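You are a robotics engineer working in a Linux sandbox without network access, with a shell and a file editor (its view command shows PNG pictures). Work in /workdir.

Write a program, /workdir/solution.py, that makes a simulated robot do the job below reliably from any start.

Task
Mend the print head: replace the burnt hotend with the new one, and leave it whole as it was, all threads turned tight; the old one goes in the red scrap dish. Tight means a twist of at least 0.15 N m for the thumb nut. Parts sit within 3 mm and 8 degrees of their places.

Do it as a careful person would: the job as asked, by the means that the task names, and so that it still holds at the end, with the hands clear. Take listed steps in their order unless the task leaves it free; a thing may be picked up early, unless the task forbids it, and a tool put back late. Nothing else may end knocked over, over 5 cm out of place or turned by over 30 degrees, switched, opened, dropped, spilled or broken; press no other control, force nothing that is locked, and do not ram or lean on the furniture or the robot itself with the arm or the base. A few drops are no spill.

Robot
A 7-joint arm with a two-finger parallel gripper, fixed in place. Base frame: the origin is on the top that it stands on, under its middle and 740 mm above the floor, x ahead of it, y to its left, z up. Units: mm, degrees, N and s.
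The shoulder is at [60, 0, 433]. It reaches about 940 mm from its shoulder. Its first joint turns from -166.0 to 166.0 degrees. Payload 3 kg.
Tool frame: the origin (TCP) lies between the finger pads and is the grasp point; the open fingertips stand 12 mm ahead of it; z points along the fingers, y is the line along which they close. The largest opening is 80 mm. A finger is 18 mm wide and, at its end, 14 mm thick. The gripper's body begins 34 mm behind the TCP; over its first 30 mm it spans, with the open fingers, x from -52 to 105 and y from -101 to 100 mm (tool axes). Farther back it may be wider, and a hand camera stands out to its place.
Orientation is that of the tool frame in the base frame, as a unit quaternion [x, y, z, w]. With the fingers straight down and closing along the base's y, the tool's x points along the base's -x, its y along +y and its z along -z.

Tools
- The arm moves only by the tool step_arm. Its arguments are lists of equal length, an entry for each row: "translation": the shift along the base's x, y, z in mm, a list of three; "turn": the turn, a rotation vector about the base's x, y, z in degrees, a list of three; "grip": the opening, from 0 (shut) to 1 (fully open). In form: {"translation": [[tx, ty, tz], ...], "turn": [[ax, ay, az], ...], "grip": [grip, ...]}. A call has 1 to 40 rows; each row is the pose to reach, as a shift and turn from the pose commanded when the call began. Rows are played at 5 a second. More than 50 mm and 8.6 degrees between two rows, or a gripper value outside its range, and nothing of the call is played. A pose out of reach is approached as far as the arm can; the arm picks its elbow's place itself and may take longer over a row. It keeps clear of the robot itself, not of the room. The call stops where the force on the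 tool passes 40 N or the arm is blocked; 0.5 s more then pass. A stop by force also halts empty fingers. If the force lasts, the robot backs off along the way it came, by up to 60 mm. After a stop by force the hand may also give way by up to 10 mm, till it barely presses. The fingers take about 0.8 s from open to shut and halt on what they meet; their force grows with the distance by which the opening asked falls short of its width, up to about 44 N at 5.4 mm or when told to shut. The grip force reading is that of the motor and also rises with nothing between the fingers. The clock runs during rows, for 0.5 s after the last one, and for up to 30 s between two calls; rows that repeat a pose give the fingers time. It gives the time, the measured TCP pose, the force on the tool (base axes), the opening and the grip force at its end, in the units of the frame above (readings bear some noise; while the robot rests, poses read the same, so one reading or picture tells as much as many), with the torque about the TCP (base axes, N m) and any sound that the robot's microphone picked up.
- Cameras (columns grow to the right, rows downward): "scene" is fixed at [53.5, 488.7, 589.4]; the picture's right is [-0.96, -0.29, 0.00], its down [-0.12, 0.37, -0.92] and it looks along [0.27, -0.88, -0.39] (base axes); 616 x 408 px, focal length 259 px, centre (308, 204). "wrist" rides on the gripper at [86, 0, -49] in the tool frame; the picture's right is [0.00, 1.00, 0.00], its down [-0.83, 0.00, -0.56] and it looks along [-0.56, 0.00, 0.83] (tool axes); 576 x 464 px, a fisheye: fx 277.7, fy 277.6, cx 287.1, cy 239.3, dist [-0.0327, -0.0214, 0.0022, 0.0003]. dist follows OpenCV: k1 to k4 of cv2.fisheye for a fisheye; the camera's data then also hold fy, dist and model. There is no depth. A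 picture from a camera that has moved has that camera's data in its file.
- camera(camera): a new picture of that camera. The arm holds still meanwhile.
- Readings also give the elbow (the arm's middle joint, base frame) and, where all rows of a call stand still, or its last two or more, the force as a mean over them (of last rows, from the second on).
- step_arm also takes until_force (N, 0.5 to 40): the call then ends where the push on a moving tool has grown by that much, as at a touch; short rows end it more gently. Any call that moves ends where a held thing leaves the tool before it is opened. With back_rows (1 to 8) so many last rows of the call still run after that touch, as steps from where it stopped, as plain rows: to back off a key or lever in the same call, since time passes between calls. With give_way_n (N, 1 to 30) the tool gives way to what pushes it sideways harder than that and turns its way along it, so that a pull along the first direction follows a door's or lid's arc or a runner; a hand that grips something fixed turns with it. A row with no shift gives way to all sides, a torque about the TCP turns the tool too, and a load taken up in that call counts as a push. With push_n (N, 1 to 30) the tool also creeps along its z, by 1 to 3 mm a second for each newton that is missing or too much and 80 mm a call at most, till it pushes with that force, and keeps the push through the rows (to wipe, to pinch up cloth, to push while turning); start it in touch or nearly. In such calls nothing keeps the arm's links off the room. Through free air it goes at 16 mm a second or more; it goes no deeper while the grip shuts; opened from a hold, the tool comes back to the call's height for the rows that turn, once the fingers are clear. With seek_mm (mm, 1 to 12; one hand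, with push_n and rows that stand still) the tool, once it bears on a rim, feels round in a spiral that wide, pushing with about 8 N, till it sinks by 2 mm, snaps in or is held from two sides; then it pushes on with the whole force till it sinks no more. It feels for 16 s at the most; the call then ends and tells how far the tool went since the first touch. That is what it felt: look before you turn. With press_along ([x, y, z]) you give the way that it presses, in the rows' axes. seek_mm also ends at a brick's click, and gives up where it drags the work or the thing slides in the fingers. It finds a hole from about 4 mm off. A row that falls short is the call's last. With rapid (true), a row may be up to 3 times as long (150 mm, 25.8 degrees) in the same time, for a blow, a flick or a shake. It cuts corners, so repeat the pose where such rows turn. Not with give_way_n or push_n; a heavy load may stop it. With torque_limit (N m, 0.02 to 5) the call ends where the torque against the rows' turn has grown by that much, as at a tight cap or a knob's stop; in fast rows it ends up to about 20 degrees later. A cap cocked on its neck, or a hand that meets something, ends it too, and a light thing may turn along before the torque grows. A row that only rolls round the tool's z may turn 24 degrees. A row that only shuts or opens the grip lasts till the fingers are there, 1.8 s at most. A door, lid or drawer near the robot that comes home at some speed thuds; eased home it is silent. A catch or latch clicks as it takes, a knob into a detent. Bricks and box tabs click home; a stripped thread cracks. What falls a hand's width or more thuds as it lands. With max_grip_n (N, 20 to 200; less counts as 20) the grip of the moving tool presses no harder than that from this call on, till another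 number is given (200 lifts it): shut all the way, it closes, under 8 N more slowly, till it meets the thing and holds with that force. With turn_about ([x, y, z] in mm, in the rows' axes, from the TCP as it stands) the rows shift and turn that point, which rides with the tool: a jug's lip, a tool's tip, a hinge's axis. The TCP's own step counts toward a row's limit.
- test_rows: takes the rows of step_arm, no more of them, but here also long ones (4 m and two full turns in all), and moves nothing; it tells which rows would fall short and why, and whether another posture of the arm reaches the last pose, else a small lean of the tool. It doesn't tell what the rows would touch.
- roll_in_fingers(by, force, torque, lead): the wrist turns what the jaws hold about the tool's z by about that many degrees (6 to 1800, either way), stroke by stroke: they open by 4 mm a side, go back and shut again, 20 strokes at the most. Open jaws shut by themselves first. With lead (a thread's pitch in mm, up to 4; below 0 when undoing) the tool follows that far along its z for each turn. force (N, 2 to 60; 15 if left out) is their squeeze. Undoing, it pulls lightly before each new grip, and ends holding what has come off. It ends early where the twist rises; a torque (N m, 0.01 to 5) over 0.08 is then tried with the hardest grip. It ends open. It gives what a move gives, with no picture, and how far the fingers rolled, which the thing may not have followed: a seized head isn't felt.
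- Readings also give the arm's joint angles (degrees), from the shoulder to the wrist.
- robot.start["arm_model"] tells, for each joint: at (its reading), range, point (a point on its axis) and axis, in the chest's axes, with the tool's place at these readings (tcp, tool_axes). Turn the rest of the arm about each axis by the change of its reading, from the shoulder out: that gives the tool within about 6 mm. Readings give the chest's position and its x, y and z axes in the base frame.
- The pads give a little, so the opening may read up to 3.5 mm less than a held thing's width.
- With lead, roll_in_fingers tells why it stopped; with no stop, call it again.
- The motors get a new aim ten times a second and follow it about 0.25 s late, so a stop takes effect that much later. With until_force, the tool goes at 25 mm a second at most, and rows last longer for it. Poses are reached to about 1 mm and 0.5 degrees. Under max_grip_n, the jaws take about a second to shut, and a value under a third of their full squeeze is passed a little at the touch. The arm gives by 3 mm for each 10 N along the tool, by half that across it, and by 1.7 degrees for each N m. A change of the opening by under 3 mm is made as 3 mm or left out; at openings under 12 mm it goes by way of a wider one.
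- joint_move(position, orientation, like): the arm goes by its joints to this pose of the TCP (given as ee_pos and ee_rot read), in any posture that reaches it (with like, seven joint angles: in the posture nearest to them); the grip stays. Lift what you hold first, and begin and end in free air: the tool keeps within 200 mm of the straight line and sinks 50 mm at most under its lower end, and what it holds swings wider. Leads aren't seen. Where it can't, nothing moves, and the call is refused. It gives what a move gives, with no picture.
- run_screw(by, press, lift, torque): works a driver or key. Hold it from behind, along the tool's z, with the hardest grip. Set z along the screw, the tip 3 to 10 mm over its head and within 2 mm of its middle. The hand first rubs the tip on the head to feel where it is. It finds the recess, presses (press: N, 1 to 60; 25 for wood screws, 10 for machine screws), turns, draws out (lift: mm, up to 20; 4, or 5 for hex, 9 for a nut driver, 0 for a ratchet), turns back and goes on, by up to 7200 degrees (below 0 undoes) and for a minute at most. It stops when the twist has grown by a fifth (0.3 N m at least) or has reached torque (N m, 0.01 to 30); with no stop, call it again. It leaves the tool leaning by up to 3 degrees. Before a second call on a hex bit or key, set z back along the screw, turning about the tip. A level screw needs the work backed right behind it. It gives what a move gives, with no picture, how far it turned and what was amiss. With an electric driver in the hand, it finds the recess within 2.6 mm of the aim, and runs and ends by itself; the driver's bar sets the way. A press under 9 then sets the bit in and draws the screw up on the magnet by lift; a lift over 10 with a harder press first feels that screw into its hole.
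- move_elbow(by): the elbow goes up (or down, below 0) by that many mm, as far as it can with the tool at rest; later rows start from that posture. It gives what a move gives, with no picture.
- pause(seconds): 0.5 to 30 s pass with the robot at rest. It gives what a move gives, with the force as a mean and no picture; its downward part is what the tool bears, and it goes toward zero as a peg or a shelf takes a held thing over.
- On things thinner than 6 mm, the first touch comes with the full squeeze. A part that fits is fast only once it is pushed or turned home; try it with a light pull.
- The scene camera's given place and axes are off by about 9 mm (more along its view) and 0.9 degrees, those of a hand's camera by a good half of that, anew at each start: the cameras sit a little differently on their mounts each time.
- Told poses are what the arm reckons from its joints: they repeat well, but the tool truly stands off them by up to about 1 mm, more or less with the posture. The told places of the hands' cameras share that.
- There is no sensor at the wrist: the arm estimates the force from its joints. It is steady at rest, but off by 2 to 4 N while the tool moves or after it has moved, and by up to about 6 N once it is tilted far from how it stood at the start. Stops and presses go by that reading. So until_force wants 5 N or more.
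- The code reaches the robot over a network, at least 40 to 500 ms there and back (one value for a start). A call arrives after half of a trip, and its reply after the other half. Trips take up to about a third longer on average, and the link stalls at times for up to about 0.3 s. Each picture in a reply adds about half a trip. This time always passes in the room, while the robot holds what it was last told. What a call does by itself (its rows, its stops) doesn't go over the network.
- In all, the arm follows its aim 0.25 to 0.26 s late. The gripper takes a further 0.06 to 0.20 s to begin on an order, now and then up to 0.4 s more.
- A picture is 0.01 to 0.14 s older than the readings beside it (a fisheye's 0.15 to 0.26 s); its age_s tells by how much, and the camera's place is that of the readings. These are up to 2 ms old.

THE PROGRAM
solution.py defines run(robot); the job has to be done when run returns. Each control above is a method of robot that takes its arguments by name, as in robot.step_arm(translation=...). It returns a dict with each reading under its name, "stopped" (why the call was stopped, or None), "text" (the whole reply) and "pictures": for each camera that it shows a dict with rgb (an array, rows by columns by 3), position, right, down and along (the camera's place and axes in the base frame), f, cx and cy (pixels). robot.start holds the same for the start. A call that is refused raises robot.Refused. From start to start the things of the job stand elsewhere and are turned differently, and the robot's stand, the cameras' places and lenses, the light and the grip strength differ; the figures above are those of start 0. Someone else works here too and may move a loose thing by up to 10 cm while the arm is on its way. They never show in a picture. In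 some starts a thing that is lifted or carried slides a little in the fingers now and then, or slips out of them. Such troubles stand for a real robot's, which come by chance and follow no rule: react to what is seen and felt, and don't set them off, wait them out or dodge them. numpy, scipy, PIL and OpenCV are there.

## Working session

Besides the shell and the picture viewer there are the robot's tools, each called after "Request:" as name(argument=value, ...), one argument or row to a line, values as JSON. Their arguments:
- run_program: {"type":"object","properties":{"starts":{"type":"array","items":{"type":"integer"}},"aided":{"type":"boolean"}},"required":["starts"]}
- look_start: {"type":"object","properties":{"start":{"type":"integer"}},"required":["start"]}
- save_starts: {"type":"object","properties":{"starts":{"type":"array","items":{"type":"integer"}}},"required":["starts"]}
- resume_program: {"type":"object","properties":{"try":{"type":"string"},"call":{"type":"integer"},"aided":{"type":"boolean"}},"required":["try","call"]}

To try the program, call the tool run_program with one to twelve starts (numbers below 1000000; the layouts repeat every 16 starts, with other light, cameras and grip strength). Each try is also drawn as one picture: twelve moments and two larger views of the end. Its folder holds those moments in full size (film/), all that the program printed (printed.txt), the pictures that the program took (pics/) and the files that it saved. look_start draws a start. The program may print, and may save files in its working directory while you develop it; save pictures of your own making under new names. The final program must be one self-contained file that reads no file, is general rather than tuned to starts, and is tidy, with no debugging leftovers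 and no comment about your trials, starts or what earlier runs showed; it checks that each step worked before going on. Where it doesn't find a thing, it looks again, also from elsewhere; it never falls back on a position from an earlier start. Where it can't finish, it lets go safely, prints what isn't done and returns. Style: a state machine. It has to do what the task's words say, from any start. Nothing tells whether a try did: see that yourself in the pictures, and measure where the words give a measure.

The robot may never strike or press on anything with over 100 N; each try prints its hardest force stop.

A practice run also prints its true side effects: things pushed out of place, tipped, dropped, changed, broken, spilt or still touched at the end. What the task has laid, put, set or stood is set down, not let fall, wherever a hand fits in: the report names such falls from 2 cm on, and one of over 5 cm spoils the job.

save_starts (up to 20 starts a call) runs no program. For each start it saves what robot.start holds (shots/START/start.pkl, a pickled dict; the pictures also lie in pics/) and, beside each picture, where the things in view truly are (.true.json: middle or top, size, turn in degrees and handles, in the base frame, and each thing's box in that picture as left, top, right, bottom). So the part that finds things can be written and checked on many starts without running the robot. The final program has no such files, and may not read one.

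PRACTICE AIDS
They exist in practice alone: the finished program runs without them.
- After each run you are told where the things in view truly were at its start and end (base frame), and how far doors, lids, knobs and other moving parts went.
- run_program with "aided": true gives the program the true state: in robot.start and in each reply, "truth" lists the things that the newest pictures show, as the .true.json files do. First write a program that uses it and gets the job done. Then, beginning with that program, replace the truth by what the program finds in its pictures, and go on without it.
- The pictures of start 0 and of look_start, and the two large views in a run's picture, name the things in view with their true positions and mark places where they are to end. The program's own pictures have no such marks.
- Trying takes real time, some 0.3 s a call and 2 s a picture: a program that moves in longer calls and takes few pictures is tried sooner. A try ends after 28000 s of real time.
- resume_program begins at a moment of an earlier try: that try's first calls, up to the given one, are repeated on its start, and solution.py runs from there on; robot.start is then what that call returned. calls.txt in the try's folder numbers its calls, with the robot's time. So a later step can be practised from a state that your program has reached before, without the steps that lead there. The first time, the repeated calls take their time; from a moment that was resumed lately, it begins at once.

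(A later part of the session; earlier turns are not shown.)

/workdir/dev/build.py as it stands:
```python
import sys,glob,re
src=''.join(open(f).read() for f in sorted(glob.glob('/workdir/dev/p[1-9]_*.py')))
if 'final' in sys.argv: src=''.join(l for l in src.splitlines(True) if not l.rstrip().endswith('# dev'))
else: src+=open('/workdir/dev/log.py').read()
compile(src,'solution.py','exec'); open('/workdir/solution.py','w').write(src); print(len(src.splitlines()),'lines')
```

```bash
cd /workdir/dev; cat s.sh; ./s.sh 048_start171 170 | grep -v 'reviewed\|0.0 0.0 UNSURE' | head -150
```

```text
#!/bin/bash
for d in /workdir/runs/$1*; do echo "== $d"; grep -v '^      pic' $d/log.txt | grep -v '^        \.' | grep -v '^choose\|^lift\|^    firm' | sed 's/  */ /g; s/<run_path>.//' | cut -c1-${2:-200}; done
== /workdir/runs/048_start171
find_head call 0 t 0.0
measure_head call 8 t 14.4
 head [145.78 561.14 0. -0. -0. 45.13] mount [ 2.21 1.89 11.09 0.27 0.1 0.33] [0.62 0.66 0.56 0.65 0.53]
survey call 23 t 33.5
 sight scrap dish [269.16 -4.72 -0.18 0.01 0. 29.63] 0.44 0.93 
 sight new hotend [-198.7 -74.42 11. -16.14 -88.94 -16.15] 0.29 0.56 
take_off fan duct call 26 t 39.1
 seat fan duct [-0.02 0.26 -0.64 0.19 0.03 -0.04] 0.49 0.69 
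 gripped fan duct [-0.07 0.03 0.4 -0.1 -0.04 0.06] 40.7 [0.2 0.7 0.4]
park fan duct call 34 t 55.5
 held fan duct [ 0.1 0.31 -12.95 0.75 0.02 -0.23] vs usual [ 0.1 0.31 -12.95 0.75 0.02 -0.23] 0.65 0.81 
 held fan duct [-0.16 0.14 -0.08 -0.01 0.01 0.07] vs usual [ -0.06 0.45 -13.03 0.74 0.03 -0.16] 0.64 0.81 
TROUBLE Trouble: it has slipped out of the fingers
recover fan duct call 39 t 62.6
 dropped at [ 99.7 -119.72 39.99 0.79 -0.18 -15.29]
locate fan duct call 41 t 65.5
 sight fan duct [ 101.73 -111.95 16.12 89.5 -11.12 -11.12] 0.35 0.72 | askew [ 101.56 -111.91 17.12 -13.76 -118.53 119.76] 0.44 0.72 
take_off thumb nut call 47 t 72.9
 seat thumb nut [ 0.08 0.36 -0.33 0.29 0.01 0.04] 0.63 0.87 
 gripped thumb nut [ 0.23 0.69 9.8 -0.39 -0.03 82.32] 22.8 [ 1.2 -0.1 0.7]
park thumb nut call 63 t 261.9
 held thumb nut [ 0.11 -0.84 0.43 1.41 -0.28 15.07] vs usual [ 0.11 -0.84 -5.07 1.41 -0.28 15.07] 0.63 0.92 
 down [ -99.95 -120.53 0.42 1.45 -0.09 30.04]
take_off clamp call 70 t 275.9
 seat clamp [-0.3 0.06 -0.16 0.05 -0.05 -0.01] 0.66 0.89 
 gripped clamp [ 0.04 -0.08 0.1 -0.01 0.26 0.01] 15.6 [0.9 0.3 1.2]
park clamp call 79 t 291.1
 held clamp [ 0.66 -0.77 -0.65 0.03 0.02 -0.2 ] vs usual [ 0.66 -0.77 -0.65 0.03 0.02 -0.2 ] 0.74 0.96 
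 down [ 0.91 -160.92 -0.96 -0.23 0.01 14.83]
take_off burnt hotend call 86 t 304.7
 gripped burnt hotend [ 0.04 -0.02 -0.1 -0.04 0.11 0.1 ] 20.5 [1.4 0.8 1.2]
discard burnt hotend call 94 t 319.7
 held burnt hotend [ 0.4 0.42 -0.49 0.28 -0.02 0.09] vs usual [ 0.4 0.42 -0.49 0.28 -0.02 0.09] 0.58 0.67 
 sight scrap dish [272.32 -7.43 -0.13 0. 0.01 29.44] 0.37 0.95 
 down [254.63 -13.26 6.52 7.01 -1.83 -29.94]
locate burnt hotend call 101 t 335.0
 sight new hotend [-214.9 -72.83 0.14 0. 0. -19.41] 0.53 0.66 
 sight fan duct [ 101.09 -112.02 15.08 89.52 -10.92 -10.92] 0.67 0.7 
 sight scrap dish [269.94 -6.87 0.07 0.01 -0. 29.36] 0.33 0.91 
pick_up new hotend call 105 t 340.7
 sight new hotend [-209.75 -70.51 -0.15 0. 0. -20.54] 0.62 0.8 
 sight scrap dish [268.25 -7.44 -0.03 0. -0. 23.88] 0.35 0.02 UNSURE
 sight new hotend [-274.29 -125.4 -0.65 0.32 1.98 -17.47] 0.6 0.52 
 sight thumb nut [-100.12 -119.59 -0.11 0.01 0. -60.13] 0.66 0.82 
 sight new hotend [-274.05 -125.37 -0.27 0.01 0. -16.89] 0.67 0.88 
 gripped new hotend [-0.06 -0.02 0.05 -0.34 0.35 0.04] 20.5 [ 0.7 -0.3 1.3]
insert new hotend call 121 t 406.3
TROUBLE Trouble: it has to be taken anew
recover new hotend call 121 t 406.3
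park new hotend call 123 t 409.1
 held new hotend [-0.02 -0.38 -0.01 0.18 -0.02 0.15] vs usual [ 0.12 1.86 -4.83 20.94 0.02 0.01] 0.61 0.76 
 sight thumb nut [-100.47 -120.51 -0.04 0.01 -0. 28.33] 0.69 0.93 
 sight fan duct [ 99.29 -112.38 14.74 89.52 -10.94 -10.94] 0.5 0.73 
 down [-100.78 -201.09 -0.36 -0.01 -0.18 -30.03]
pick_up new hotend call 130 t 428.2
 sight thumb nut [-100.03 -119.82 0.03 0.01 -0. -16.94] 0.74 0.9 
 sight fan duct [ 100.25 -111.93 14.93 89.47 -11.54 -11.54] 0.59 0.7 
 sight new hotend [-100.83 -200.53 -0.24 0. 0. -29.76] 0.69 0.85 
 sight thumb nut [-100.21 -120.03 0.21 0.01 -0.01 30.63] 0.59 0.89 
 sight fan duct [ 98.17 -113.3 15.05 89.55 -10.63 -10.63] 0.68 0.51 
 sight new hotend [-101.06 -200.97 -0.2 0. 0. -29.84] 0.74 0.8 
 gripped new hotend [-0.1 0.03 -0. 0. 0. -0. ] 20.5 [0.8 1. 0.4]
insert new hotend call 142 t 460.6
 held new hotend [ 0.46 0.13 -0.49 -0.08 -0. 0.01] vs usual [-0.16 -0.18 -0.39 0.01 0.07 0.02] 0.6 0.63 
 tried [ 0. 0. 0. -0.] -> [ 0.25 -0.01 3.62 0.23] [-0.1 -0.1 -0.6]
 walls [ 1.16 -0.19 1.23] [ 0.46 1.19 3.12 -0.13 0.13 0.12]
 seated new hotend [ 0.34 0.95 -0.69 0.02 0.07 0.23] from goal [ 0.34 0.95 -0.69 0.02 0.07 0.23] [-0.1 0.1 2.9]
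verify new hotend call 153 t 481.6
 checked new hotend [ 0.27 0.57 0.06 -0.01 0.01 0.29] 0.6 0.88 
pick_up clamp call 161 t 492.6
 sight thumb nut [ -99.58 -121.09 -0.15 0.01 0. -17.35] 0.83 0.92 
 sight fan duct [ 100.82 -111.93 14.93 89.53 -10.69 -10.69] 0.6 0.8 
 sight clamp [ -0.06 -160.78 -0.26 0. -0. 15.09] 0.77 0.9 
 sight fan duct [ 101.43 -112.1 14.79 89.53 -10.79 -10.78] 0.55 0.84 
 sight clamp [ -0.01 -160.9 -0.43 0. -0. 14.84] 0.77 0.94 
 gripped clamp [ 0.05 -0.09 0.1 -0. -0. 0. ] 15.2 [1. 0.3 1.8]
insert clamp call 173 t 521.5
 held clamp [ 0.36 -0.25 -0.61 0.05 -0.24 -0.17] vs usual [ 0.22 -0.24 -1.02 -0.05 -0.18 -0.3 ] 0.65 0.96 
 tried [-0.3 0.06 -0.16 -0.01] -> [-0.29 0.38 10.78 0. ] [0. 0.7 0.7]
 tried [-0.2 0.36 -0.16 -0.01] -> [0.06 0.31 1.98 0. ] [1.1 2. 0.5]
 seated clamp [ 0.99 1.02 -0.52 0.15 -0.02 -0.15] from goal [ 1.28 0.96 -0.37 0.1 0.03 -0.13] [0. 1.3 1.4]
verify clamp call 185 t 540.1
 checked clamp [ 0.72 0.73 -0.76 0.33 0.21 0.25] 0.71 0.87 
pick_up thumb nut call 194 t 553.3
 sight fan duct [ 99.82 -111.33 15.06 89.64 -9.48 -9.49] 0.62 0.79 
 sight thumb nut [ -99.96 -120.01 -0.16 0.01 0. -14.58] 0.74 0.88 
 sight thumb nut [-100.16 -120.15 -0.12 0.01 -0. -15.55] 0.7 0.93 
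 gripped thumb nut [ 0. 0. 0.1 0. 0. -0. ] 23.2 [1.1 1.1 0.8]
insert thumb nut call 206 t 578.6
 held thumb nut [ 0.4 0.18 -0.2 1.71 0.03 0.13] vs usual [ 0.23 0.63 -0.1 1.82 0.08 0.12] 0.67 0.91 
 tried [ 0.08 0.36 -0.33 0.04] -> [0.33 0.29 5.19 0.08] [0. 0.7 2. ]
 pull 0.0 [-1.1 6.1 -6.3]
 seated thumb nut [ -0.01 0.35 4.79 0.55 -0.31 -119.95] from goal [ -0.09 0.01 5.12 0.39 -0.63 -119.99] [0.2 1.4 0.6]
tighten thumb nut call 217 t 595.7
verify thumb nut call 241 t 778.6
 checked thumb nut [ -0.01 0.36 0.26 0.4 -0.31 -20.27] 0.61 0.89 
pick_up fan duct call 250 t 790.0
 sight fan duct [ 101.14 -112.49 14.94 89.54 -10.75 -10.74] 0.46 0.75 
 sight fan duct [ 101.12 -112.32 15.02 89.53 -10.82 -10.83] 0.58 0.45 UNSURE
 sight fan duct [ 101.47 -111.38 15.09 89.52 -10.86 -10.85] 0.63 0.71 
 sight fan duct [ 100.88 -112.02 15.15 89.52 -10.8 -10.8 ] 0.67 0.77 
 gripped fan duct [ 0.39 0.62 0.26 0.07 0.06 -0.57] 41.0 [ 0.2 -0.2 0.2]
TROUBLE Trouble: it has slipped out of the fingers
recover fan duct call 268 t 824.5
 dropped at [ 101.75 -109.96 39.99 89.77 -10.42 -10.98]
locate fan duct call 270 t 827.4
 sight fan duct [120.9 -79.92 15.77 85.29 -33.84 -33.86] 0.53 0.71 | askew [109.9 -91.62 31.4 163.78 -66.54 -3.91] 0.4 0.74 
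pick_up fan duct call 276 t 834.9
 sight fan duct [122.21 -79.53 15.1 85.3 -33.84 -33.84] 0.54 0.74 
 sight fan duct [120.94 -79.95 14.85 85.29 -33.93 -33.93] 0.58 0.53 
 gripped fan duct [ 0.1 -0.1 0.1 0. -0. 0. ] 41.0 [-0.3 -0.6 1.4]
insert fan duct call 288 t 863.9
TROUBLE Trouble: it has to be taken anew
recover fan duct call 288 t 863.9
park fan duct call 290 t 866.7
 held fan duct [ 0.12 -0.26 0.06 0.06 0.12 0.09] vs usual [ 0.13 21.27 15.31 69.19 -0.01 0.11] 0.78 0.48 
 down [ 100.44 -112.9 5. 19.97 0.11 0.2 ]
pick_up fan duct call 297 t 882.8
 sight fan duct [ 99.33 -106.88 -0.38 0.01 0. 0.38] 0.7 0.64 
 sight fan duct [ 99.59 -107.02 -0.38 0. 0.01 0.17] 0.68 0.71 
 gripped fan duct [ 0.07 -0.07 0. 0. 0. 0. ] 41.0 [ 1.1 -0.7 1.3]
insert fan duct call 309 t 903.8
 held fan duct [ -0.11 -0.01 -10.86 0.63 0.06 0.13] vs usual [ -0.01 -0.07 -10.84 0.73 0.11 -0.05] 0.58 0.75 
TROUBLE Trouble: it has to be taken anew
recover fan duct call 311 t 906.2
park fan duct call 313 t 909.6
 held fan duct [-0.26 0.02 -0.03 0.04 0.04 -0.02] vs usual [ -0.26 -0.06 -10.86 0.78 0.14 -0.07] 0.64 0.81 
 down [ 100.34 -119.05 -0.47 0.9 0.08 -15.04]
pick_up fan duct call 320 t 922.5
 sight fan duct [ 100.59 -119.04 -0.35 0.01 0. -15.2 ] 0.64 0.65 
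 sight fan duct [ 100.44 -119.71 -0.46 0.01 0.01 -14.93] 0.68 0.7 
 gripped fan duct [-0. 0. -0. 0. 0. -0.] 41.0 [1.4 0. 0.6]
insert fan duct call 332 t 941.5
 held fan duct [-0.03 -0.17 -0.05 0.39 0.25 -0.12] vs usual [ 0.08 -0.07 -0.7 0.69 0.42 -0.02] 0.57 0.47 
 tried [-0.02 0.26 -0.64 -0.04] -> [ 0.45 0.14 0.8 -0.07] [1.1 0.2 2.6]
 press -0.4 1.05 [ 0.2 -6.5 17.7]
 pull 2.4 [ 0.8 0.4 -0.5]
 press -1.3 0.15 [ 0.3 -9.8 21.6]
 pull 0.0 [ 0.6 3.6 -7.5]
 press -1.4 0.05 [-0.8 -9.7 22.2]
 seated fan duct [ 0.29 -0.1 -0.6 0.47 0.08 -0.07] from goal [ 0.3 -0.35 0.05 0.28 0.05 -0.04] [0.3 0.3 0.1]
verify fan duct call 347 t 969.0
 checked fan duct [ 0.28 0.6 -0.58 -0.04 0.08 -0.05] 0.61 0.76 
inspect call 356 t 980.5
 sight scrap dish [272.32 -7.05 0.1 0.01 0. 29.39] 0.47 0.96 
 checked clamp [0.38 0.46 0.22 0.17 0.09 0.18] 0.61 0.89 
 checked thumb nut [ -0.37 0.05 0.51 0.36 -0.18 -20.21] 0.58 0.89 
 checked fan duct [-0.06 0.22 0.03 -0.17 -0.15 -0.17] 0.57 0.75 
```

```bash
cd /workdir/dev; python build.py final; sed -n 1,24p ../solution.py; echo ...; sed -n 135,306p ../solution.py; sed -n 384,392p ../solution.py
```

```text
2086 lines
"""Replace the burnt hotend of a print head.

The job runs as a state machine (class Job). The parts are found by their colours in the
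wrist camera's pictures and measured by fitting the edges of solid models to them.
Units are mm, degrees, N and N m. A pose is a 4 x 4 matrix.
"""
import collections
import contextlib
import enum
import functools
import itertools
from dataclasses import dataclass, replace

import cv2
import numpy as np
from scipy import ndimage
from scipy.spatial.transform import Rotation


# ---------------------------------------------------------------- poses

X_AXIS, Y_AXIS, Z_AXIS = np.eye(3)


...
        return np.append(normal, normal @ a)


def rectangle(xs, ys, z):
    return [(xs[0], ys[0], z), (xs[1], ys[0], z), (xs[1], ys[1], z), (xs[0], ys[1], z)]


def block(colour, xs, ys, zs):
    return Solid(colour, *[rectangle(xs, ys, z) for z in zs])


def ring(count):
    angles = np.arange(count) * 2 * np.pi / count
    return np.column_stack([np.cos(angles), np.sin(angles)])


def post(colour, x, y, radius, zs, count=12):
    """An upright cylinder."""
    outline = ring(count) * radius + (x, y)
    return Solid(colour, *[[(a, b, z) for a, b in outline] for z in zs], round_side=True)


def disc(colour, radius, ys, count=20):
    """A cylinder on the hotend's axis."""
    outline = ring(count) * radius + (0, HOTEND_AXIS)
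    return Solid(colour, *[[(x, y, z) for x, z in outline] for y in ys], round_side=True)


class Model:
    """Solids that move as one, with points sampled along their edges."""

    def __init__(self, solids, spacing=1.5):
        self.solids = solids
        self.corners = np.vstack([solid.corners for solid in solids])
        self.middle = (self.corners.min(0) + self.corners.max(0)) / 2
        self.radius = np.linalg.norm(self.corners - self.middle, axis=1).max()
        self.planes = np.vstack([solid.planes for solid in solids])
        self.first_planes = np.cumsum([0] + [len(solid.planes) for solid in solids[:-1]])
        self.first_corners = np.cumsum([0] + [len(solid.corners) for solid in solids[:-1]])
        samples = []
        for solid in solids:
            for a, b, left, right, round_side in solid.edges:
                length = np.linalg.norm(b - a)
                count = round(length / spacing) if length < 0.5 else max(1, int(length / spacing))
                samples += [(a + (b - a) * (i + 0.5) / count, (b - a) / length,
                             left[:3], right[:3], round_side) for i in range(count)]
        self.points, self.tangents, self.left, self.right, self.round_side = map(
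            np.array, zip(*samples))

    def hides(self, points, eye):
        """Which points cannot be seen from the eye (all in the model's axes)."""
        slope = (eye - points) @ self.planes[:, :3].T
        depth = self.planes[:, 3] - points @ self.planes[:, :3].T
        crossing = depth / np.where(np.abs(slope) < 1e-9, 1e-9, slope)
        enter = np.maximum.reduceat(np.where(slope < 0, crossing, 0), self.first_planes, 1)
        leave = np.minimum.reduceat(np.where(slope < 0, 1, crossing), self.first_planes, 1)
        return (enter < leave).any(1)

    def distance(self, points):
        """A lower bound of each point's distance to the model, negative inside."""
        outside = points @ self.planes[:, :3].T - self.planes[:, 3]
        return np.maximum.reduceat(outside, self.first_planes, 1).min(1)

    def edges_seen(self, eye):
        """The indices of the edge points that show from the eye."""
        sight = eye - self.points
        left, right = (self.left * sight).sum(1) > 0, (self.right * sight).sum(1) > 0
        index = np.flatnonzero(np.where(self.round_side, left != right, left | right))
        lifted = self.points[index] + 0.06 * (self.left[index] + self.right[index])
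        return index[~self.hides(lifted, eye)]


def gap_of_bodies(first, second, gap=20.0):
    """The gap between two bodies, each a (model, pose) pair, if it is less than the one given."""
    for (model, frame), (other, other_frame) in ((first, second), (second, first)):
        points = carry(inverse(frame) @ other_frame, other.points)
        near = points[((points > model.corners.min(0) - gap)
                       & (points < model.corners.max(0) + gap)).all(1)]
        if len(near):
            gap = min(gap, model.distance(near).min())
        if gap <= 0:
            break
    return gap


def lowest(model, frame):
    """The height of a body's lowest point."""
    return carry(frame, model.corners)[:, 2].min()


def distance_to(points, bodies):
    """The least distance between some points and some bodies."""
    return min(model.distance(carry(inverse(frame), points)).min() for model, frame in bodies)


@functools.lru_cache
def finger_model(opening):
    """Both fingers, a little oversize, in the tool's axes."""
    solids = []
    for side in (-1, 1):
        def section(inner, outer, z):
            return rectangle((-10, 10), side * (opening / 2 + np.array([inner, outer])), z)
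        solids += [Solid("black", section(0, 15, 12), section(0, 15, -9)),
                   Solid("white", section(6, 15, -5), section(10, 27, -22)),
                   Solid("white", section(0, 27, -22), section(0, 27, -40))]
    return Model(solids, spacing=3)


# The gripper's body, its cable box, the camera with its stalk, and the wrist.
PALM = Model(
    [Solid("white", rectangle((-23, 23), (-102, 102), -34), rectangle((-33, 33), (-102, 102), -130)),
     block("black", (-53, 0), (-18, 18), (-80, -34)),
     block("black", (66, 108), (-18, 18), (-85, -34)),
     block("black", (20, 70), (-8, 8), (-100, -58)),
     post("white", 0, 0, 50, (-250, -95))], spacing=6)

# A part's frame lies in the middle of its foot. The carriage's frame lies on the table,
# with y along the hotend, from the nozzle toward the clamp.
CARRIAGE = Model(
    [block("black", (-45, 45), (-42, 68), (30.5, 33.6)),
     block("white", (-7, 7), (-27, 11), (33.6, 39)),
     block("white", (-12, 12), (20.4, 25.5), (33.6, 44.2)),
     post("metal", 20, 24, 2.5, (58, 73.7)),
     post("metal", -20, 24, 2.5, (58, 64.6))]
    + [block("white", np.multiply(side, xs), ys, zs) for side in (-1, 1) for xs, ys, zs in (
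        ((12.1, 27.9), (16, 32), (33.6, 58)),
        ((6.5, 12.1), (20.4, 25.5), (44.2, 55)),
        ((13.1, 16.6), (-21, 11.2), (33.6, 38.6)),
        ((16.3, 22.1), (-24.5, -20.2), (33.6, 39.2)),
        ((16.3, 22.1), (10.4, 14.7), (33.6, 39.2)))])

UNDERSIDE = Model([block("none", (-45, 45), (-43, 68), (0, 30.4)),
                   block("none", (-53, 53), (1, 25), (0, 7))], spacing=4)

HEATER_Y = -21.9
HEATER = Model(     # the hotend's block, with the cartridge that runs across it
    [block("metal", (-9, 9), (-27.5, -16.3), (0, 18.5)),
     Solid("metal", *[[(x, y, z) for y, z in ring(12) * 2.7 + (HEATER_Y, 4.6)] for x in (-9.5, 9.5)],
           round_side=True)], spacing=1.0)
BARREL = Model(     # the rest of it, which is round
    [disc("metal", 3.1, (-31.8, -27.5), 8), disc("metal", 2, (-16.3, -13), 8),
     disc("red", 5, (-13, 16), 10), disc("red", 8, (16, 20.1)), disc("red", 6.1, (20.1, 26.1)),
     disc("red", 8, (26.1, 30.1)), disc("black", 4, (30.1, 34.1), 12)]
    + [disc("red", 11, (-13.1 + FIN_PITCH * i, -11.5 + FIN_PITCH * i)) for i in range(8)])
HOTEND = Model(HEATER.solids + BARREL.solids)

CLAMP = Model(
    [block("blue", (-27.9, 27.9), (-7.95, 7.95), (0.1, 10.1)),
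     block("blue", (-4.7, 4.7), (-7.9, 7.9), (10.1, 16.9))]
    + [post("blue", x, 0, 3.15, (0.09, 10.11)) for x in (-20, 20)], spacing=1.0)

NUT_ENDS = 2.6, 18.95       # of its octagonal body; a brass boss stands out below
NUT = Model(
    [post("yellow", 0, 0, 12.68, NUT_ENDS, 8), post("metal", 0, 0, 5.6, (0, NUT_ENDS[0])),
     post("yellow", 0, 0, 5.6, (18.95, 18.96)),
     post("black", 0, 0, 2.4, (-0.01, 0)), post("black", 0, 0, 2.4, (18.96, 18.97))], spacing=0.7)

DUCT = Model(
    [block("orange", (-20.4, -16.9), (-15.1, 15.1), (0, 30.2)),
     block("orange", (16.9, 20.4), (-15.1, 15.1), (0, 30.2)),
     block("orange", (-20.4, 20.4), (-15.1, 15.1), (30.2, 32.8)),
     block("black", (-15, 15), (-15, 15), (32.8, 41.9)),
     post("white", 0, 0, 4.1, (41.9, 41.92))], spacing=1.2)

DISH_FLOOR = 4.0
DISH = Model(
    [block("red", (-63, 63), (-48, 48), (0, DISH_FLOOR))]
    + [block("red", np.multiply(side, xs), np.multiply(side, ys), (4, 28)) for side in (-1, 1)
       for xs, ys in (((61, 69), (-50, 50)), ((-65, 65), (46, 54)))], spacing=4)
DISH_INSIDE = Model([block("red", (-54, 54), (-39, 39), (DISH_FLOOR, 22))], spacing=40)


DUCT_KIND = Kind(
    DUCT, "orange", ((0, 0, 0), (90, 0, 0), (0, 90, 0), (180, 0, 0)), 2,
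    pose(0, -5, 34), hand_down(0, 0, 26, 90),
    (((0, 0, 23), X_AXIS, 41), ((0, 0, 32), Y_AXIS, 30)))
DISH_KIND = Kind(DISH, "red")


# ---------------------------------------------------------------- pictures
```

```bash
cd /workdir/dev; sed -n 1,330p p2_vision.py
```

```text
# ---------------------------------------------------------------- pictures

OTHER = 100                 # added to the colour codes of other bodies in a painted picture


def grown(mask, pixels):
    return cv2.dilate(mask.view(np.uint8), np.ones((2 * pixels + 1,) * 2, np.uint8)).view(bool)


def middle_of(mask):
    moments = cv2.moments(mask.view(np.uint8), True)
    return np.array([moments["m10"], moments["m01"]]) / max(moments["m00"], 1)


def blobs(mask, least_area):
    """The largest patches of a mask, with small gaps closed."""
    labels, _ = ndimage.label(~grown(~grown(mask, 2), 2))
    areas = np.bincount(labels.ravel())[1:]
    return [labels == i + 1 for i in np.argsort(-areas)[:8] if areas[i] >= least_area]


class View:
    """A wrist picture, with the pose and the opening of the tool that took it."""

    FIELD = 1.02                    # the lens shows this many radians around its axis
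    PALM_X, PALM_Z = 30.0, -31.0    # the edge of the gripper's body that bounds the view

    def __init__(self, picture, tool, opening, mount):
        self.lens = picture
        self.tool = tool
        self.fingers = (finger_model(round(opening)), tool)
        self.told = np.eye(4)
        self.told[:3] = np.column_stack(
            [picture[key] for key in ("right", "down", "along", "position")])
        self.frame = self.told @ mount
        rgb = picture["rgb"].astype(np.float32)
        self.brightness = np.percentile(rgb.max(2), 70)
        self.image = cv2.GaussianBlur(rgb, (0, 0), 0.6) * np.float32(150 / max(self.brightness, 10))
        self.shape = rgb.shape[:2]

    @property
    def eye(self):
        return self.frame[:3, 3]

    def _bent(self, angle):
        k, square = self.lens["dist"], angle * angle
        return angle * (1 + square * (k[0] + square * (k[1] + square * (k[2] + square * k[3]))))

    def project(self, points):
        x, y, z = np.moveaxis((np.asarray(points, float) - self.eye) @ self.frame[:3, :3], -1, 0)
        radius = np.maximum(np.hypot(x, y), 1e-9)
        scale = self._bent(np.minimum(np.arctan2(radius, z), 1.5)) / radius
        return np.stack([self.lens["cx"] + self.lens["f"] * x * scale,
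                         self.lens["cy"] + self.lens["fy"] * y * scale], -1)

    def slopes(self, points):
        """How the points' pixels move with the points."""
        pixels = self.project(points)
        return np.stack([self.project(points + 0.01 * axis) - pixels for axis in np.eye(3)], -1) * 100

    def rays(self, pixels):
        pixels = np.asarray(pixels, float)
        x = (pixels[..., 0] - self.lens["cx"]) / self.lens["f"]
        y = (pixels[..., 1] - self.lens["cy"]) / self.lens["fy"]
        radius = np.maximum(np.hypot(x, y), 1e-9)
        angles = np.linspace(0, 1.5, 600)
        angle = np.interp(radius, self._bent(angles), angles)
        local = np.stack([x / radius * np.sin(angle), y / radius * np.sin(angle), np.cos(angle)], -1)
        return local @ self.frame[:3, :3].T

    def at_height(self, pixels, height):
        """Where the pixels' rays come down to a level plane."""
        rays = self.rays(pixels)
        return self.eye + rays * (height - self.eye[2]) / np.minimum(rays[..., 2:], -1e-3)

    def in_field(self, points):
        """Which points lie in the picture and not behind the gripper's body."""
        sight = points - self.eye
        sight = sight / np.linalg.norm(sight, axis=-1, keepdims=True)
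        pixels = self.project(points)
        eye = carry(inverse(self.tool), self.eye)
        palm_normal = self.tool[:3, :3] @ (self.PALM_Z - eye[2], 0, eye[0] - self.PALM_X)
        return ((sight @ self.frame[:3, 2] > np.cos(self.FIELD)) & (sight @ palm_normal > 0)
                & (pixels > 3).all(-1) & (pixels < np.array(self.shape[::-1]) - 4).all(-1))

    def hidden(self, points, bodies):
        """Which points lie behind the fingers or behind one of the (model, pose) bodies."""
        return behind(points, self.eye, [self.fingers, *bodies])

    def overlooks(self, points, reach=2.2):
        """Which points of the table lie within so many camera heights; farther ones show too flat."""
        return np.linalg.norm(points - self.eye, axis=-1) < reach * self.eye[2]

    def shows_well(self, body, others):
        """Whether most of a body is seen, and from well above."""
        points = carry(body[1], body[0].points)
        return np.mean(self.overlooks(points, 1.6) & self.in_field(points) & ~self.hidden(points, others)) > 0.6

    def paint(self, bodies, others=()):
        """The colour codes that the bodies should show; the high and near solids come on top."""
        layers = []
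        for offset, group in ((0, bodies), (OTHER, others)):
            for model, frame in group:
                corners = carry(frame, model.corners)
                outlines = np.split((self.project(corners) * 16).astype(np.int32),
                                    model.first_corners[1:])
                low = np.minimum.reduceat(corners, model.first_corners)
                high = np.maximum.reduceat(corners, model.first_corners)
                ranks = high[:, 2] - np.linalg.norm(((low + high) / 2 - self.eye)[:, :2], axis=1) / 2
                layers += zip(ranks, [solid.code + offset for solid in model.solids], outlines)
        canvas = np.zeros(self.shape, np.uint8)
        for _, code, outline in sorted(layers, key=lambda layer: layer[0]):
            cv2.fillConvexPoly(canvas, cv2.convexHull(outline), code, shift=4)
        return canvas

    def sample(self, pixels):
        pixels = pixels.astype(np.float32)
        return cv2.remap(self.image, pixels[..., 0], pixels[..., 1], cv2.INTER_CUBIC)

    def valid(self):
        """The pixels that show the room rather than the hand or the lens's rim."""
        grid = np.dstack(np.meshgrid(np.arange(self.shape[1]), np.arange(self.shape[0])))
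        return self.in_field(self.eye + self.rays(grid) * 100) & (self.paint([self.fingers]) == 0)

    def colours(self):
        """Masks of the table and of the parts' colours, judged against the table's hue."""
        logs = cv2.GaussianBlur(np.log(self.image + 3), (0, 0), 1.0)
        red, green, blue = np.moveaxis(logs, -1, 0)
        value = np.exp(logs.max(2))
        warm, sandy = red - green, green - blue
        lit = self.valid & (value > 11)
        brown = lit & (warm > 0.05) & (warm < 0.6) & (sandy > 0.05) & (sandy < 0.75) & (value > 60)
        if brown.sum() > 2000:
            warm, sandy = warm - np.median(warm[brown]), sandy - np.median(sandy[brown])
        else:
            lit &= False
        shade = np.minimum(5 / value, 0.16)     # in the shade, the light comes off the table
        warm -= shade
        rich = warm + sandy > 0.17 + 2.3 * shade
        reddish = warm - 0.2 * sandy > 0.7 * shade
        deep = sandy < 0.18 - 5 / value
        return {
            "table": lit & (np.abs(warm - 0.3 * sandy) < 0.14) & (warm + sandy > -0.46) & ~rich,
            "red": lit & (warm > 0.05) & (warm - sandy > 0.42) & deep,
            "orange": lit & rich & reddish & ~deep,
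            "yellow": lit & (sandy > 0.42) & ~reddish,
            "blue": lit & (warm < -0.2) & (sandy < -0.58),
            "black": self.valid & (value < 63),
        }


def behind(points, eye, bodies):
    """Which points one of the (model, pose) bodies hides from the eye."""
    hidden = np.zeros(len(points), bool)
    for model, frame in bodies:
        back = inverse(frame)
        hidden |= model.hides(carry(back, points), carry(back, eye))
    return hidden


# ---------------------------------------------------------------- fitting models to edges

EDGE_NOISE = 1.0            # pixels; generous, as neighbouring edge points err together


def find_edges(view, points, tangents, reach):
    """Search across projected model edges for edges in the picture.

    Gives each edge's offset in pixels, its weight (0 where none was found), and how the
    offset changes when the point moves.
    """
    slopes = view.slopes(points)
    along = np.einsum("nij,nj->ni", slopes, tangents)
    length = np.linalg.norm(along, axis=1)
    along /= np.maximum(length, 1e-9)[:, None]
    across = np.column_stack([-along[:, 1], along[:, 0]])
    steps = np.arange(-reach - 1, reach + 1.01, 0.25)
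    line = view.project(points)[:, None] + across[:, None] * steps[None, :, None]
    profile = sum(view.sample(line + side * along[:, None]) for side in (-1, 0, 1)) / 3
    contrast = np.linalg.norm(profile[:, 4:] - profile[:, :-4], axis=2)
    before, middle, after = contrast[:, :-2], contrast[:, 1:-1], contrast[:, 2:]
    steps = steps[3:-3]
    merit = ((middle >= before) & (middle > after)) * middle * np.exp(-(steps / reach) ** 2 / 0.72)
    best = np.arange(len(points)), merit.argmax(1)
    bend = np.minimum(before[best] - 2 * middle[best] + after[best], -1e-6)
    offset = steps[best[1]] + 0.125 * (before[best] - after[best]) / bend
    found = (merit[best] > 0) & (middle[best] > 6) & (length > 0.25 * np.median(length))
    weight = found * np.minimum(1, middle[best] / 20)
    return np.where(found, offset, 0), weight, np.einsum("ni,nij->nj", across, slopes)


def match_edges(view, bodies, others, reach):
    """The bodies' edge points that show in a view, with what find_edges gives for them."""
    points, tangents = [], []
    for i, (model, frame) in enumerate(bodies):
        index = model.edges_seen(carry(inverse(frame), view.eye))
        own = carry(frame, model.points[index])
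        shown = view.in_field(own) & ~view.hidden(own, [*bodies[:i], *bodies[i + 1:], *others])
        points.append(own[shown])
        tangents.append(model.tangents[index][shown] @ frame[:3, :3].T)
    points = np.vstack(points)
    if not len(points):
        return points, np.zeros(0), np.zeros(0), points
    return points, *find_edges(view, points, np.vstack(tangents), reach)


def match_patches(view, bodies, reach):
    """Like match_edges, for the middles of the coloured patches: rough, but from afar."""
    painted = view.paint(bodies)
    points, offsets = [], []
    for colour in ("yellow", "blue", "orange"):
        expected = (painted == COLOURS.index(colour)) & view.valid
        seen = view.colours[colour] & grown(expected, reach)
        if expected.sum() > 30 and seen.sum() > 0.25 * expected.sum():
            points.append(view.at_height(middle_of(expected), 68))
            offsets.append(middle_of(seen) - middle_of(expected))
    points = np.reshape(points, (-1, 3))
    return (np.repeat(points, 2, 0), np.ravel(offsets), np.ones(2 * len(points)),
            view.slopes(points).reshape(-1, 3))


def robust_step(rows, offsets, weights, stiffness, drift, reach):
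    """A weighted least squares step that ignores stray edges and respects a prior."""
    step = np.zeros(rows.shape[1])
    for _ in range(6):
        trust = (weights / EDGE_NOISE) ** 2 / (1 + ((offsets - rows @ step) / (reach / 4)) ** 2)
        step = np.linalg.solve(rows.T @ (rows * trust[:, None]) + np.diag(stiffness),
                               rows.T @ (trust * offsets) - stiffness * drift)
    return step


def support_of(rows, offsets, weights, step):
    """The share of a model's visible edges that the picture confirms after a step."""
    return np.sum((weights > 0) * np.exp(-((offsets - rows @ step) / 0.8) ** 2)) / max(len(rows), 30)


def align(views, model, frame, slack, others, axes=np.eye(3)):
    """Fit a model's pose to the edges in some views; gives the pose and its support.

    The slack tells how far it may shift along the axes and turn about them.
    """
    stiffness, drift = 1 / np.square(slack), np.zeros(6)
    for reach in (4, 3, 2, 1.5, 1.5):
        matches = [match_edges(view, [(model, frame)], others, reach) for view in views]
        points, offsets, weights, slopes = map(np.concatenate, zip(*matches))
        pivot = carry(frame, model.middle)
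        rows = np.hstack([slopes @ axes, np.radians(np.cross(points - pivot, slopes)) @ axes])
        step = robust_step(rows, offsets, weights, stiffness, drift, reach)
        frame = nudged(frame, np.concatenate([axes @ step[:3], axes @ step[3:]]), pivot)
        drift += step
    return frame, support_of(rows, offsets, weights, step)


def whole_head(head):
    """The bodies of the assembled print head."""
    kinds = (HOTEND_KIND, CLAMP_KIND, NUT_KIND, DUCT_KIND)
    return [(CARRIAGE, head)] + [(kind.model, head @ kind.seat) for kind in kinds]


def calibrate(views, head):
    """Fit the whole head's pose and the camera's seat on the hand to several views together.

    Each view may also be a little off in place, as the arm is. Gives the head, the camera's
    true pose in its told one, and the views' edge support.
    """
    count = 12 + 3 * len(views)
    slack = [20, 20, 0.01, 0.01, 0.01, 20] + [5, 5, 5, 0.7, 0.7, 0.7] + [0.15] * (count - 12)
    stiffness, drift, mount = 1 / np.square(slack), np.zeros(count), np.eye(4)
    for reach in (40, 30, 20, 10, 8, 6, 5, 4, 3, 2, 2, 1.5, 1.5):
        blocks = []
        for number, view in enumerate(views):
            own = slice(12 + 3 * number, 15 + 3 * number)
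            view.frame = shifted(view.told @ mount, drift[own])
            points, offsets, weights, slopes = (
                match_patches(view, whole_head(head), reach) if reach > 10
                else match_edges(view, whole_head(head), [], reach))
            rows = np.zeros((len(points), count))
            rows[:, :3], rows[:, own] = slopes, -slopes
            rows[:, 3:6] = np.radians(np.cross(points - head[:3, 3], slopes))
            rows[:, 6:9] = -slopes @ view.frame[:3, :3]
            rows[:, 9:12] = -np.radians(np.cross(points - view.eye, slopes)) @ view.frame[:3, :3]
            blocks.append((rows, offsets, weights))
        step = robust_step(*map(np.concatenate, zip(*blocks)), stiffness, drift, reach)
        head = nudged(head, step[:6], head[:3, 3])
        mount = mount @ pose(*step[6:9], turn=step[9:12])
        drift += step
    for view in views:
        view.frame = view.told @ mount
    return head, mount, [support_of(*part, step) for part in blocks]


# ---------------------------------------------------------------- finding things

def share(mask, region):
    return np.count_nonzero(mask & region) / max(np.count_nonzero(region), 1)


def spot_head(view):
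    """The rough pose of the assembled head, or None. A drawing of it has no table round it."""
    best, best_score = None, 0.4
    for blob in blobs(view.colours["yellow"], 30):
        nut = view.at_height(middle_of(blob), NUT_KIND.seat[2, 3] + NUT.middle[2])
        if np.linalg.norm(nut - view.eye) > 700:
            continue
        for yaw in range(0, 360, 6):
            head = pose(*nut[:2], 0, yaw) @ pose(*-NUT_KIND.seat[:2, 3])
            painted = view.paint(whole_head(head))
            shares = [share(view.colours[colour], painted == COLOURS.index(colour))
                      for colour in ("yellow", "blue", "orange", "black")]
            around = grown(painted > 0, 16) & ~grown(painted > 0, 6) & view.valid
            score = np.prod(shares) ** 0.25 * min(1, share(view.colours["table"], around) / 0.5)
            if score > best_score:
                best, best_score = head, score
    return best


def agreement(views, kind, frame, others):
    """How well the colours in the views agree with a thing in a pose, from 0 to 1.

    In front of another body of its colour, they tell neither for it nor against it.
    """
    code = COLOURS.index(kind.colour)
    alike = [body for body in others if any(solid.code == code for solid in body[0].solids)]
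    hits = faults = 0
    for view in views:
        painted, seen = view.paint([(kind.model, frame)], others), view.colours[kind.colour]
```

```bash
cd /workdir/dev; sed -n 330,660p p2_vision.py
```

```text
        painted, seen = view.paint([(kind.model, frame)], others), view.colours[kind.colour]
        body = (painted > 0) & (painted < OTHER) & view.valid
        expected = (painted == code) & view.valid
        missing = expected & ~seen
        stray = seen & grown(body, 25) & ~expected & ~grown(painted == code + OTHER, 4)
        moot = 0.45 * np.count_nonzero(expected & seen & (view.paint(alike) == code)) if alike else 0
        hits += np.count_nonzero(expected & seen) - moot
        faults += (np.count_nonzero(missing) - 0.7 * np.count_nonzero(missing & view.colours["black"])
                   + np.count_nonzero(stray) + moot
                   + 0.5 * np.count_nonzero(body & ~expected & view.colours["table"]))
    return hits / max(hits + faults, 60)


def climb(views, kind, frame, steps, others, axes=np.eye(3)):
    """Move a pose along the axes, and turn it about them, while the colours agree better."""
    score = agreement(views, kind, frame, others)
    moves = [sign * row for row in np.diag(steps) if row.any() for sign in (1, -1)]
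    for scale in (1, 1, 0.5, 0.5, 0.25, 0.25):
        for move in moves:
            step = scale * np.concatenate([axes @ move[:3], axes @ move[3:]])
            for _ in range(6):
                moved = nudged(frame, step, carry(frame, kind.model.middle))
                moved_score = agreement(views, kind, moved, others)
                if moved_score <= score + 1e-3:
                    break
                frame, score = moved, moved_score
    return frame


def nut_doubt(view, nut):
    """How far a view tells that the nut lies the other way round.

    Only its top has a hollow, and the far wall of that shows as a dark arc.
    """
    eye = carry(inverse(nut), view.eye)
    top_shows = bool(eye[2] > NUT.middle[2])
    end = np.array([0, 0, NUT_ENDS[top_shows]])
    if abs(eye[2] - end[2]) < 0.62 * np.linalg.norm(eye - end) or np.linalg.norm(eye) > 260:
        return 0.0
    spokes = end + np.pad(ring(24), ((0, 0), (0, 1)))[:, None] * np.arange(6, 11.1, 0.25)[:, None]
    light = view.sample(view.project(carry(nut, spokes)))[..., :2].sum(2) + 10
    banks = np.minimum(np.maximum.accumulate(light, 1), np.maximum.accumulate(light[:, ::-1], 1)[:, ::-1])
    arc = np.percentile((1 - light / banks).max(1), 80) > 0.055
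    return 0.3 * (np.median(light) > 180 and arc != top_shows)


def clamp_doubt(view, clamp):
    """How far a view tells that the clamp lies the other way up. Its underside is plain."""
    eye = carry(inverse(clamp), view.eye)
    top_shows = eye[2] > 5
    if abs(eye[2] - 5) < 0.4 * np.linalg.norm(eye):
        return 0.0
    strip = np.dstack(np.meshgrid(range(-13, 14), range(-4, 5, 2), [10.1 * top_shows]))
    light = np.log(np.maximum(view.sample(view.project(carry(clamp, strip)))[..., 2].mean(0), 0) + 10)
    step = np.abs(light[2:-2] - (light[:-4] + light[4:]) / 2).max()
    return 0.35 * (step < 0.06) if top_shows else 0.15 * (step > 0.09)


def heater_doubt(view, kind, hotend, others):
    """How far the nearest face of the block tells against a kind of hotend in a pose.

    The burnt block is black, apart from its gloss. A block's sides bear the cartridge;
    its top and its bottom are plain.
    """
    faces = [hotend @ pose(*HEATER.middle, turn=(0, roll, 0)) @ pose(z=9.3) for roll in (0, 90, 180, 270)]
    eyes = np.array([carry(inverse(face), view.eye) for face in faces])
    nearest = np.argmax(eyes[:, 2])
    grid = np.array(list(itertools.product(np.arange(-7.5, 8), np.arange(-3.5, 4), [1])))
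    points = carry(faces[nearest], grid * (1, 1, 0))
    screens = [(BARREL, hotend)] + [body for body in others if body[0] is not HOTEND]
    shown = view.in_field(points) & ~view.hidden(points, screens)
    if eyes[nearest, 2] < 0.4 * np.linalg.norm(eyes[nearest]) or shown.mean() < 0.7:
        return 0.0
    light = view.sample(view.project(points[shown])[None])[0, :, 1]
    black = np.percentile(light, 25) < 40
    if black or kind is BURNT_KIND:
        return float(black != (kind is BURNT_KIND))
    even = grid[shown] @ np.linalg.lstsq(grid[shown], light, rcond=None)[0]
    mottle = np.std(light - even) / (light.mean() + 10)
    return np.interp(mottle, *(((0.02, 0.05), (0.15, 0)) if nearest % 2 else ((0.05, 0.11), (0, 0.3))))


def doubt(view, kind, frame, others):
    """How far the shading in a view speaks against a thing in a pose."""
    if kind.model is HOTEND:
        return heater_doubt(view, kind, frame, others)
    if kind is CLAMP_KIND:
        return clamp_doubt(view, frame)
    return nut_doubt(view, frame) if kind is NUT_KIND else 0.0


def rolled(hotend, roll):
    return hotend @ pose(z=HOTEND_AXIS, turn=(0, roll, 0)) @ pose(z=-HOTEND_AXIS)


def quarter_turns(view, hotend):
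    """The other rolls of a hotend in which its block would show much the same in a view."""
    pixel = view.project(carry(hotend, HEATER.middle))
    for frame in (rolled(hotend, roll) for roll in (90, 180, 270)):
        middle = carry(frame, HEATER.middle)
        yield shifted(frame, view.at_height(pixel, middle[2]) - middle)


def missed_roll(views, hotend, others):
    """How far a hotend's pose has to be rolled about its axis for the block's edges to fit."""
    def support(roll):
        frame = rolled(hotend, roll)
        matches = [match_edges(view, [(HEATER, frame)], [(BARREL, frame), *others], 3) for view in views]
        _, offsets, weights, _ = map(np.concatenate, zip(*matches))
        return np.sum(weights * np.exp(-(offsets / 1.4) ** 2)) / max(len(offsets), 20) + 0.06 * (roll == 0)

    return max(range(0, 360, 4), key=support)


@dataclass
class Sighting:
    """A pose in which a thing was seen, and how well its edges and colours bear that out."""

    frame: np.ndarray
    support: float
    agreement: float

    @property
    def merit(self):
        return self.support + self.agreement

    @property
    def fits(self):
        """Whether the pose is to be trusted, if the thing is known to be there."""
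        return self.merit > 0.85

    @property
    def sure(self):
        """Whether it is the thing indeed."""
        return self.fits and (self.agreement > 0.45 or self.support > 0.6)


def best_fit(views, kind, starts, slack, others, axes=np.eye(3)):
    """The best of the edge fits from several first guesses, and from poses that look alike.

    All else being equal, a thing is taken to be upright.
    """
    def fit(guess):
        frame, support = align(views, kind.model, guess, slack, others, axes)
        doubts = [doubt(view, kind, frame, others) for view in views]
        return Sighting(frame, support, agreement(views, kind, frame, others) - max(doubts))

    best = max(map(fit, starts), key=lambda sighting: sighting.merit + 0.1 * (lean(sighting.frame) < 30))
    for _ in range(3):
        guesses = [best.frame @ change for change in kind.lookalikes if slack != FIRM or kind.round]
        if kind is HOTEND_KIND:
            guesses += quarter_turns(views[-1], best.frame)
        rivals = [rival for rival in map(fit, guesses) if rival.merit > best.merit + (
            0.01 if gap_between(rival.frame, best.frame)[1] < 45 else 0.1)]
        if not rivals:
            break
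        best = max(rivals, key=lambda sighting: sighting.merit)
    for _ in range(2 if kind is HOTEND_KIND and best.merit > 0.5 else 0):
        roll = missed_roll(views, best.frame, others)
        if not roll:
            break
        best = fit(rolled(best.frame, roll))
    return best


def likelier(plain, unusual, margin=0.12):
    """Of two sightings or Nones, the plain one, unless the other fits better by a margin."""
    return unusual if plain is None or unusual and unusual.merit > plain.merit + margin else plain


LEVEL = (5, 5, 0.3, 0.05, 0.05, 10)     # the slack of a thing that lies on a known surface
LOOSE = (4, 4, 4, 8, 8, 8)              # of a thing that may lie any way
FIRM = (1, 1, 0.4, 0.3, 0.3, 0.5)       # of a thing that sits as expected, in the tool's axes
SLID = (3, 1, 3, 1, 8, 1.5)             # of a thing that has slid between the fingers


def fit_near(views, kind, expected, others, slack):
    """The sighting of a thing that should have an expected pose, but may have left it."""
    axes = views[0].tool[:3, :3]
    firm = best_fit(views, kind, [expected], FIRM, others, axes)
    rough = climb(views, kind, expected, 0.6 * np.where(np.greater(slack, 2), slack, 0), others, axes)
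    moved = best_fit(views, kind, [expected, rough], slack, others, axes)
    LOG.note("firm", LOG.rel(expected, firm.frame), firm.support, firm.agreement, "moved", LOG.rel(expected, moved.frame), moved.support, moved.agreement)  # dev
    return likelier(firm, moved)


def is_bare(view, place, bodies):
    """Whether a view shows nothing but table round a place, as far as the bodies let it."""
    points = place + np.vstack([np.column_stack([radius * ring(24), np.zeros(24)])
                                for radius in (8, 16, 24, 32, 40, 48)])
    points = points[view.in_field(points) & ~view.hidden(points, bodies)]
    column, row = np.round(view.project(points)).astype(int).T
    return len(points) > 50 and view.colours["table"][row, column].mean() > 0.93


def has_left(view, body, others):
    """The share of a body's outline in which a view shows the table instead."""
    painted = view.paint([body], others)
    outline = (painted > 0) & (painted < OTHER) & view.valid
    return share(view.colours["table"], outline) if view.shows_well(body, others) else 0.0


def blocks_in_dish(view, dish, burnt):
    """The patches on the dish's red floor that may be a hotend's block, a burnt or a new one."""
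    floor = (view.paint([(DISH_INSIDE, dish)]) > 0) & view.valid
    scale = view.lens["f"] / np.linalg.norm(view.eye - dish[:3, 3])
    plain = ~view.colours["red"] & ~view.colours["orange"] & (view.colours["black"] == burnt)
    return blobs(floor & plain, 70 * scale ** 2)


def patches_of(view, kind, others, ground):
    """The patches of a kind's colour on the ground.

    Left out are those that a known body accounts for, and drawings, with no table round them.
    """
    painted = view.paint(others)
    taken = grown(painted == COLOURS.index(kind.colour), 4)
    setting = view.colours["table"] | (painted > 0)
    return [blob for blob in blobs(view.colours[kind.colour] & ~taken, 40)
            if ground.is_open(view, view.at_height(middle_of(blob), 20))
            and share(setting, grown(blob, 12) & ~grown(blob, 4) & view.valid) > 0.3]


def spot_lying(views, kind, others, ground):
    """The best sighting of a thing at rest on the table, or None; the last view leads."""
    view, guesses = views[-1], collections.defaultdict(list)
    for blob, rest in itertools.product(patches_of(view, kind, others, ground), kind.rests):
        height = carry(kind.lying(0, 0, 0, rest), kind.model.middle)[2]
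        place = view.at_height(middle_of(blob), height)
        scale = view.lens["f"] * kind.model.radius / np.linalg.norm(place - view.eye)
        if not 0.15 < np.count_nonzero(blob) / scale ** 2 < 4:
            continue
        for yaw in range(0, 360 if rest[0] % 180 or rest[1] else 360 // kind.symmetry, 15):
            frame = kind.lying(*place[:2], yaw, rest)
            own = view.paint([(kind.model, frame)], others) == COLOURS.index(kind.colour)
            if (own & view.valid).any():
                frame = shifted(frame, place - view.at_height(middle_of(own & view.valid), height))
            guesses[rest].append((agreement([view], kind, frame, others), frame))
    leaders = [guess for group in guesses.values() for guess in sorted(group, key=lambda guess: -guess[0])[:3]]
    least = max([0.25] + [0.7 * score for score, _ in leaders])
    starts = [climb(views, kind, frame, (3, 3, 0, 0, 0, 6), others) for score, frame in leaders if score > least]
    return best_fit(views, kind, starts, LEVEL, others) if starts else None


def spot_in_dish(views, kind, dish, others):
    """The best sighting of a hotend in the dish, red on red, or None; the last view leads."""
    places = [views[-1].at_height(middle_of(blob), DISH_FLOOR + HOTEND_AXIS)
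              for blob in blocks_in_dish(views[-1], dish, kind is BURNT_KIND)[:2]]
    starts = [pose(*place[:2], DISH_FLOOR, yaw) @ pose(y=-HEATER_Y)
              for place in places for yaw in range(0, 360, 8)]
    return best_fit(views, kind, starts, LOOSE, others) if starts else None


def spot_askew(views, kind, others, ground):
    """The best sighting of a thing in any pose, where its patches in two views meet; or None."""
    eyes = np.array([view.eye for view in views])
    sights = [[view.rays(middle_of(blob)) for blob in patches_of(view, kind, others, ground)[:3]]
              for view in views]
    places = []
    for rays in map(np.array, itertools.product(*sights)):
        lengths = np.linalg.lstsq(rays.T * (1, -1), eyes[1] - eyes[0], rcond=None)[0]
        ends = eyes + rays * lengths[:, None]
        if np.linalg.norm(ends[0] - ends[1]) < 14 and -10 < ends[:, 2].mean() < 105 and max(lengths) < 450:
            places.append(ends.mean(0))
    tilts = [(0, 0, 0), (180, 0, 0)] + [(*(angle * axis), 0) for angle in (45, 90, 135) for axis in ring(8)
                                        if bearing(axis) % 360 < 360 / kind.symmetry - 1]
    guesses = [pose(*place, yaw) @ pose(turn=tilt) @ pose(*-kind.model.middle)
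               for place in places[:2] for tilt in tilts for yaw in range(0, 360, 30)]
    for keep, steps in ((10, (4, 4, 4, 12, 12, 12)), (4, (2, 2, 2, 6, 6, 6))):
        guesses.sort(key=lambda frame: -agreement(views, kind, frame, others))
        guesses = [climb(views, kind, frame, steps, others) for frame in guesses[:keep]]
    return best_fit(views, kind, guesses, LOOSE, others) if guesses else None


class Ground:
    """A map of the table: where it is bare, and where something unknown stands on it."""

    CELL = 5.0
    HALF = 110
    RADIUS = 540.0          # things are looked for this far round its centre

    def __init__(self, centre):
        self.centre = centre
        self.corner = centre[:2] - self.HALF * self.CELL
        cells = np.dstack(np.mgrid[:2 * self.HALF, :2 * self.HALF]) * self.CELL + self.corner
        self.points = np.dstack([cells, np.zeros(cells.shape[:2])])
        self.votes = np.zeros(cells.shape[:2], int)
        self.to_foreign = self.to_rim = np.zeros(cells.shape[:2])

    def add(self, view, bodies):
        shown = view.in_field(self.points) & view.overlooks(self.points)
        column, row = np.round(view.project(self.points[shown])).astype(int).T
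        table = view.colours["table"]
        known = grown((view.paint([], bodies) > 0) | view.colours["red"], 8)
        self.votes[shown] += (~grown(~table, 1))[row, column]
        self.votes[shown] -= 2 * (view.valid & ~table & ~known)[row, column]
        foreign = ndimage.binary_opening(self.votes < 0, np.ones((6, 6)))
        self.to_foreign = self._distance_to(self._distance_to(foreign) <= 60) + 60
        self.to_rim = self._distance_to(~ndimage.binary_closing(self.votes > 0))

    def _distance_to(self, mask):
        """Each cell's distance to a mask, negative inside it."""
        if not mask.any():
            return np.full(mask.shape, self.HALF * self.CELL)
        return self.CELL * (ndimage.distance_transform_edt(~mask)
                            - ndimage.distance_transform_edt(mask))

    def _read(self, field, points):
        cells = (np.atleast_2d(points)[:, :2] - self.corner) / self.CELL
        return ndimage.map_coordinates(field, cells.T, order=1, mode="nearest")

    def room(self, point):
        """How far the bare table reaches round a point."""
        return self._read(self.to_rim, point)[0]

    def gap(self, points):
        """The points' least distance to the unknown things, which are low or lean away."""
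        overhang = 0.52 * np.maximum(points[:, 2] - 5, 0)
        return np.min(self._read(self.to_foreign, points) + overhang)

    def is_open(self, view, place):
        """Whether a view overlooks a place within the map, and not through an unknown thing."""
        return (np.linalg.norm(place - self.centre) < self.RADIUS and view.overlooks(place)
                and self.gap(np.linspace(view.eye, place, 30)) > -20)
```

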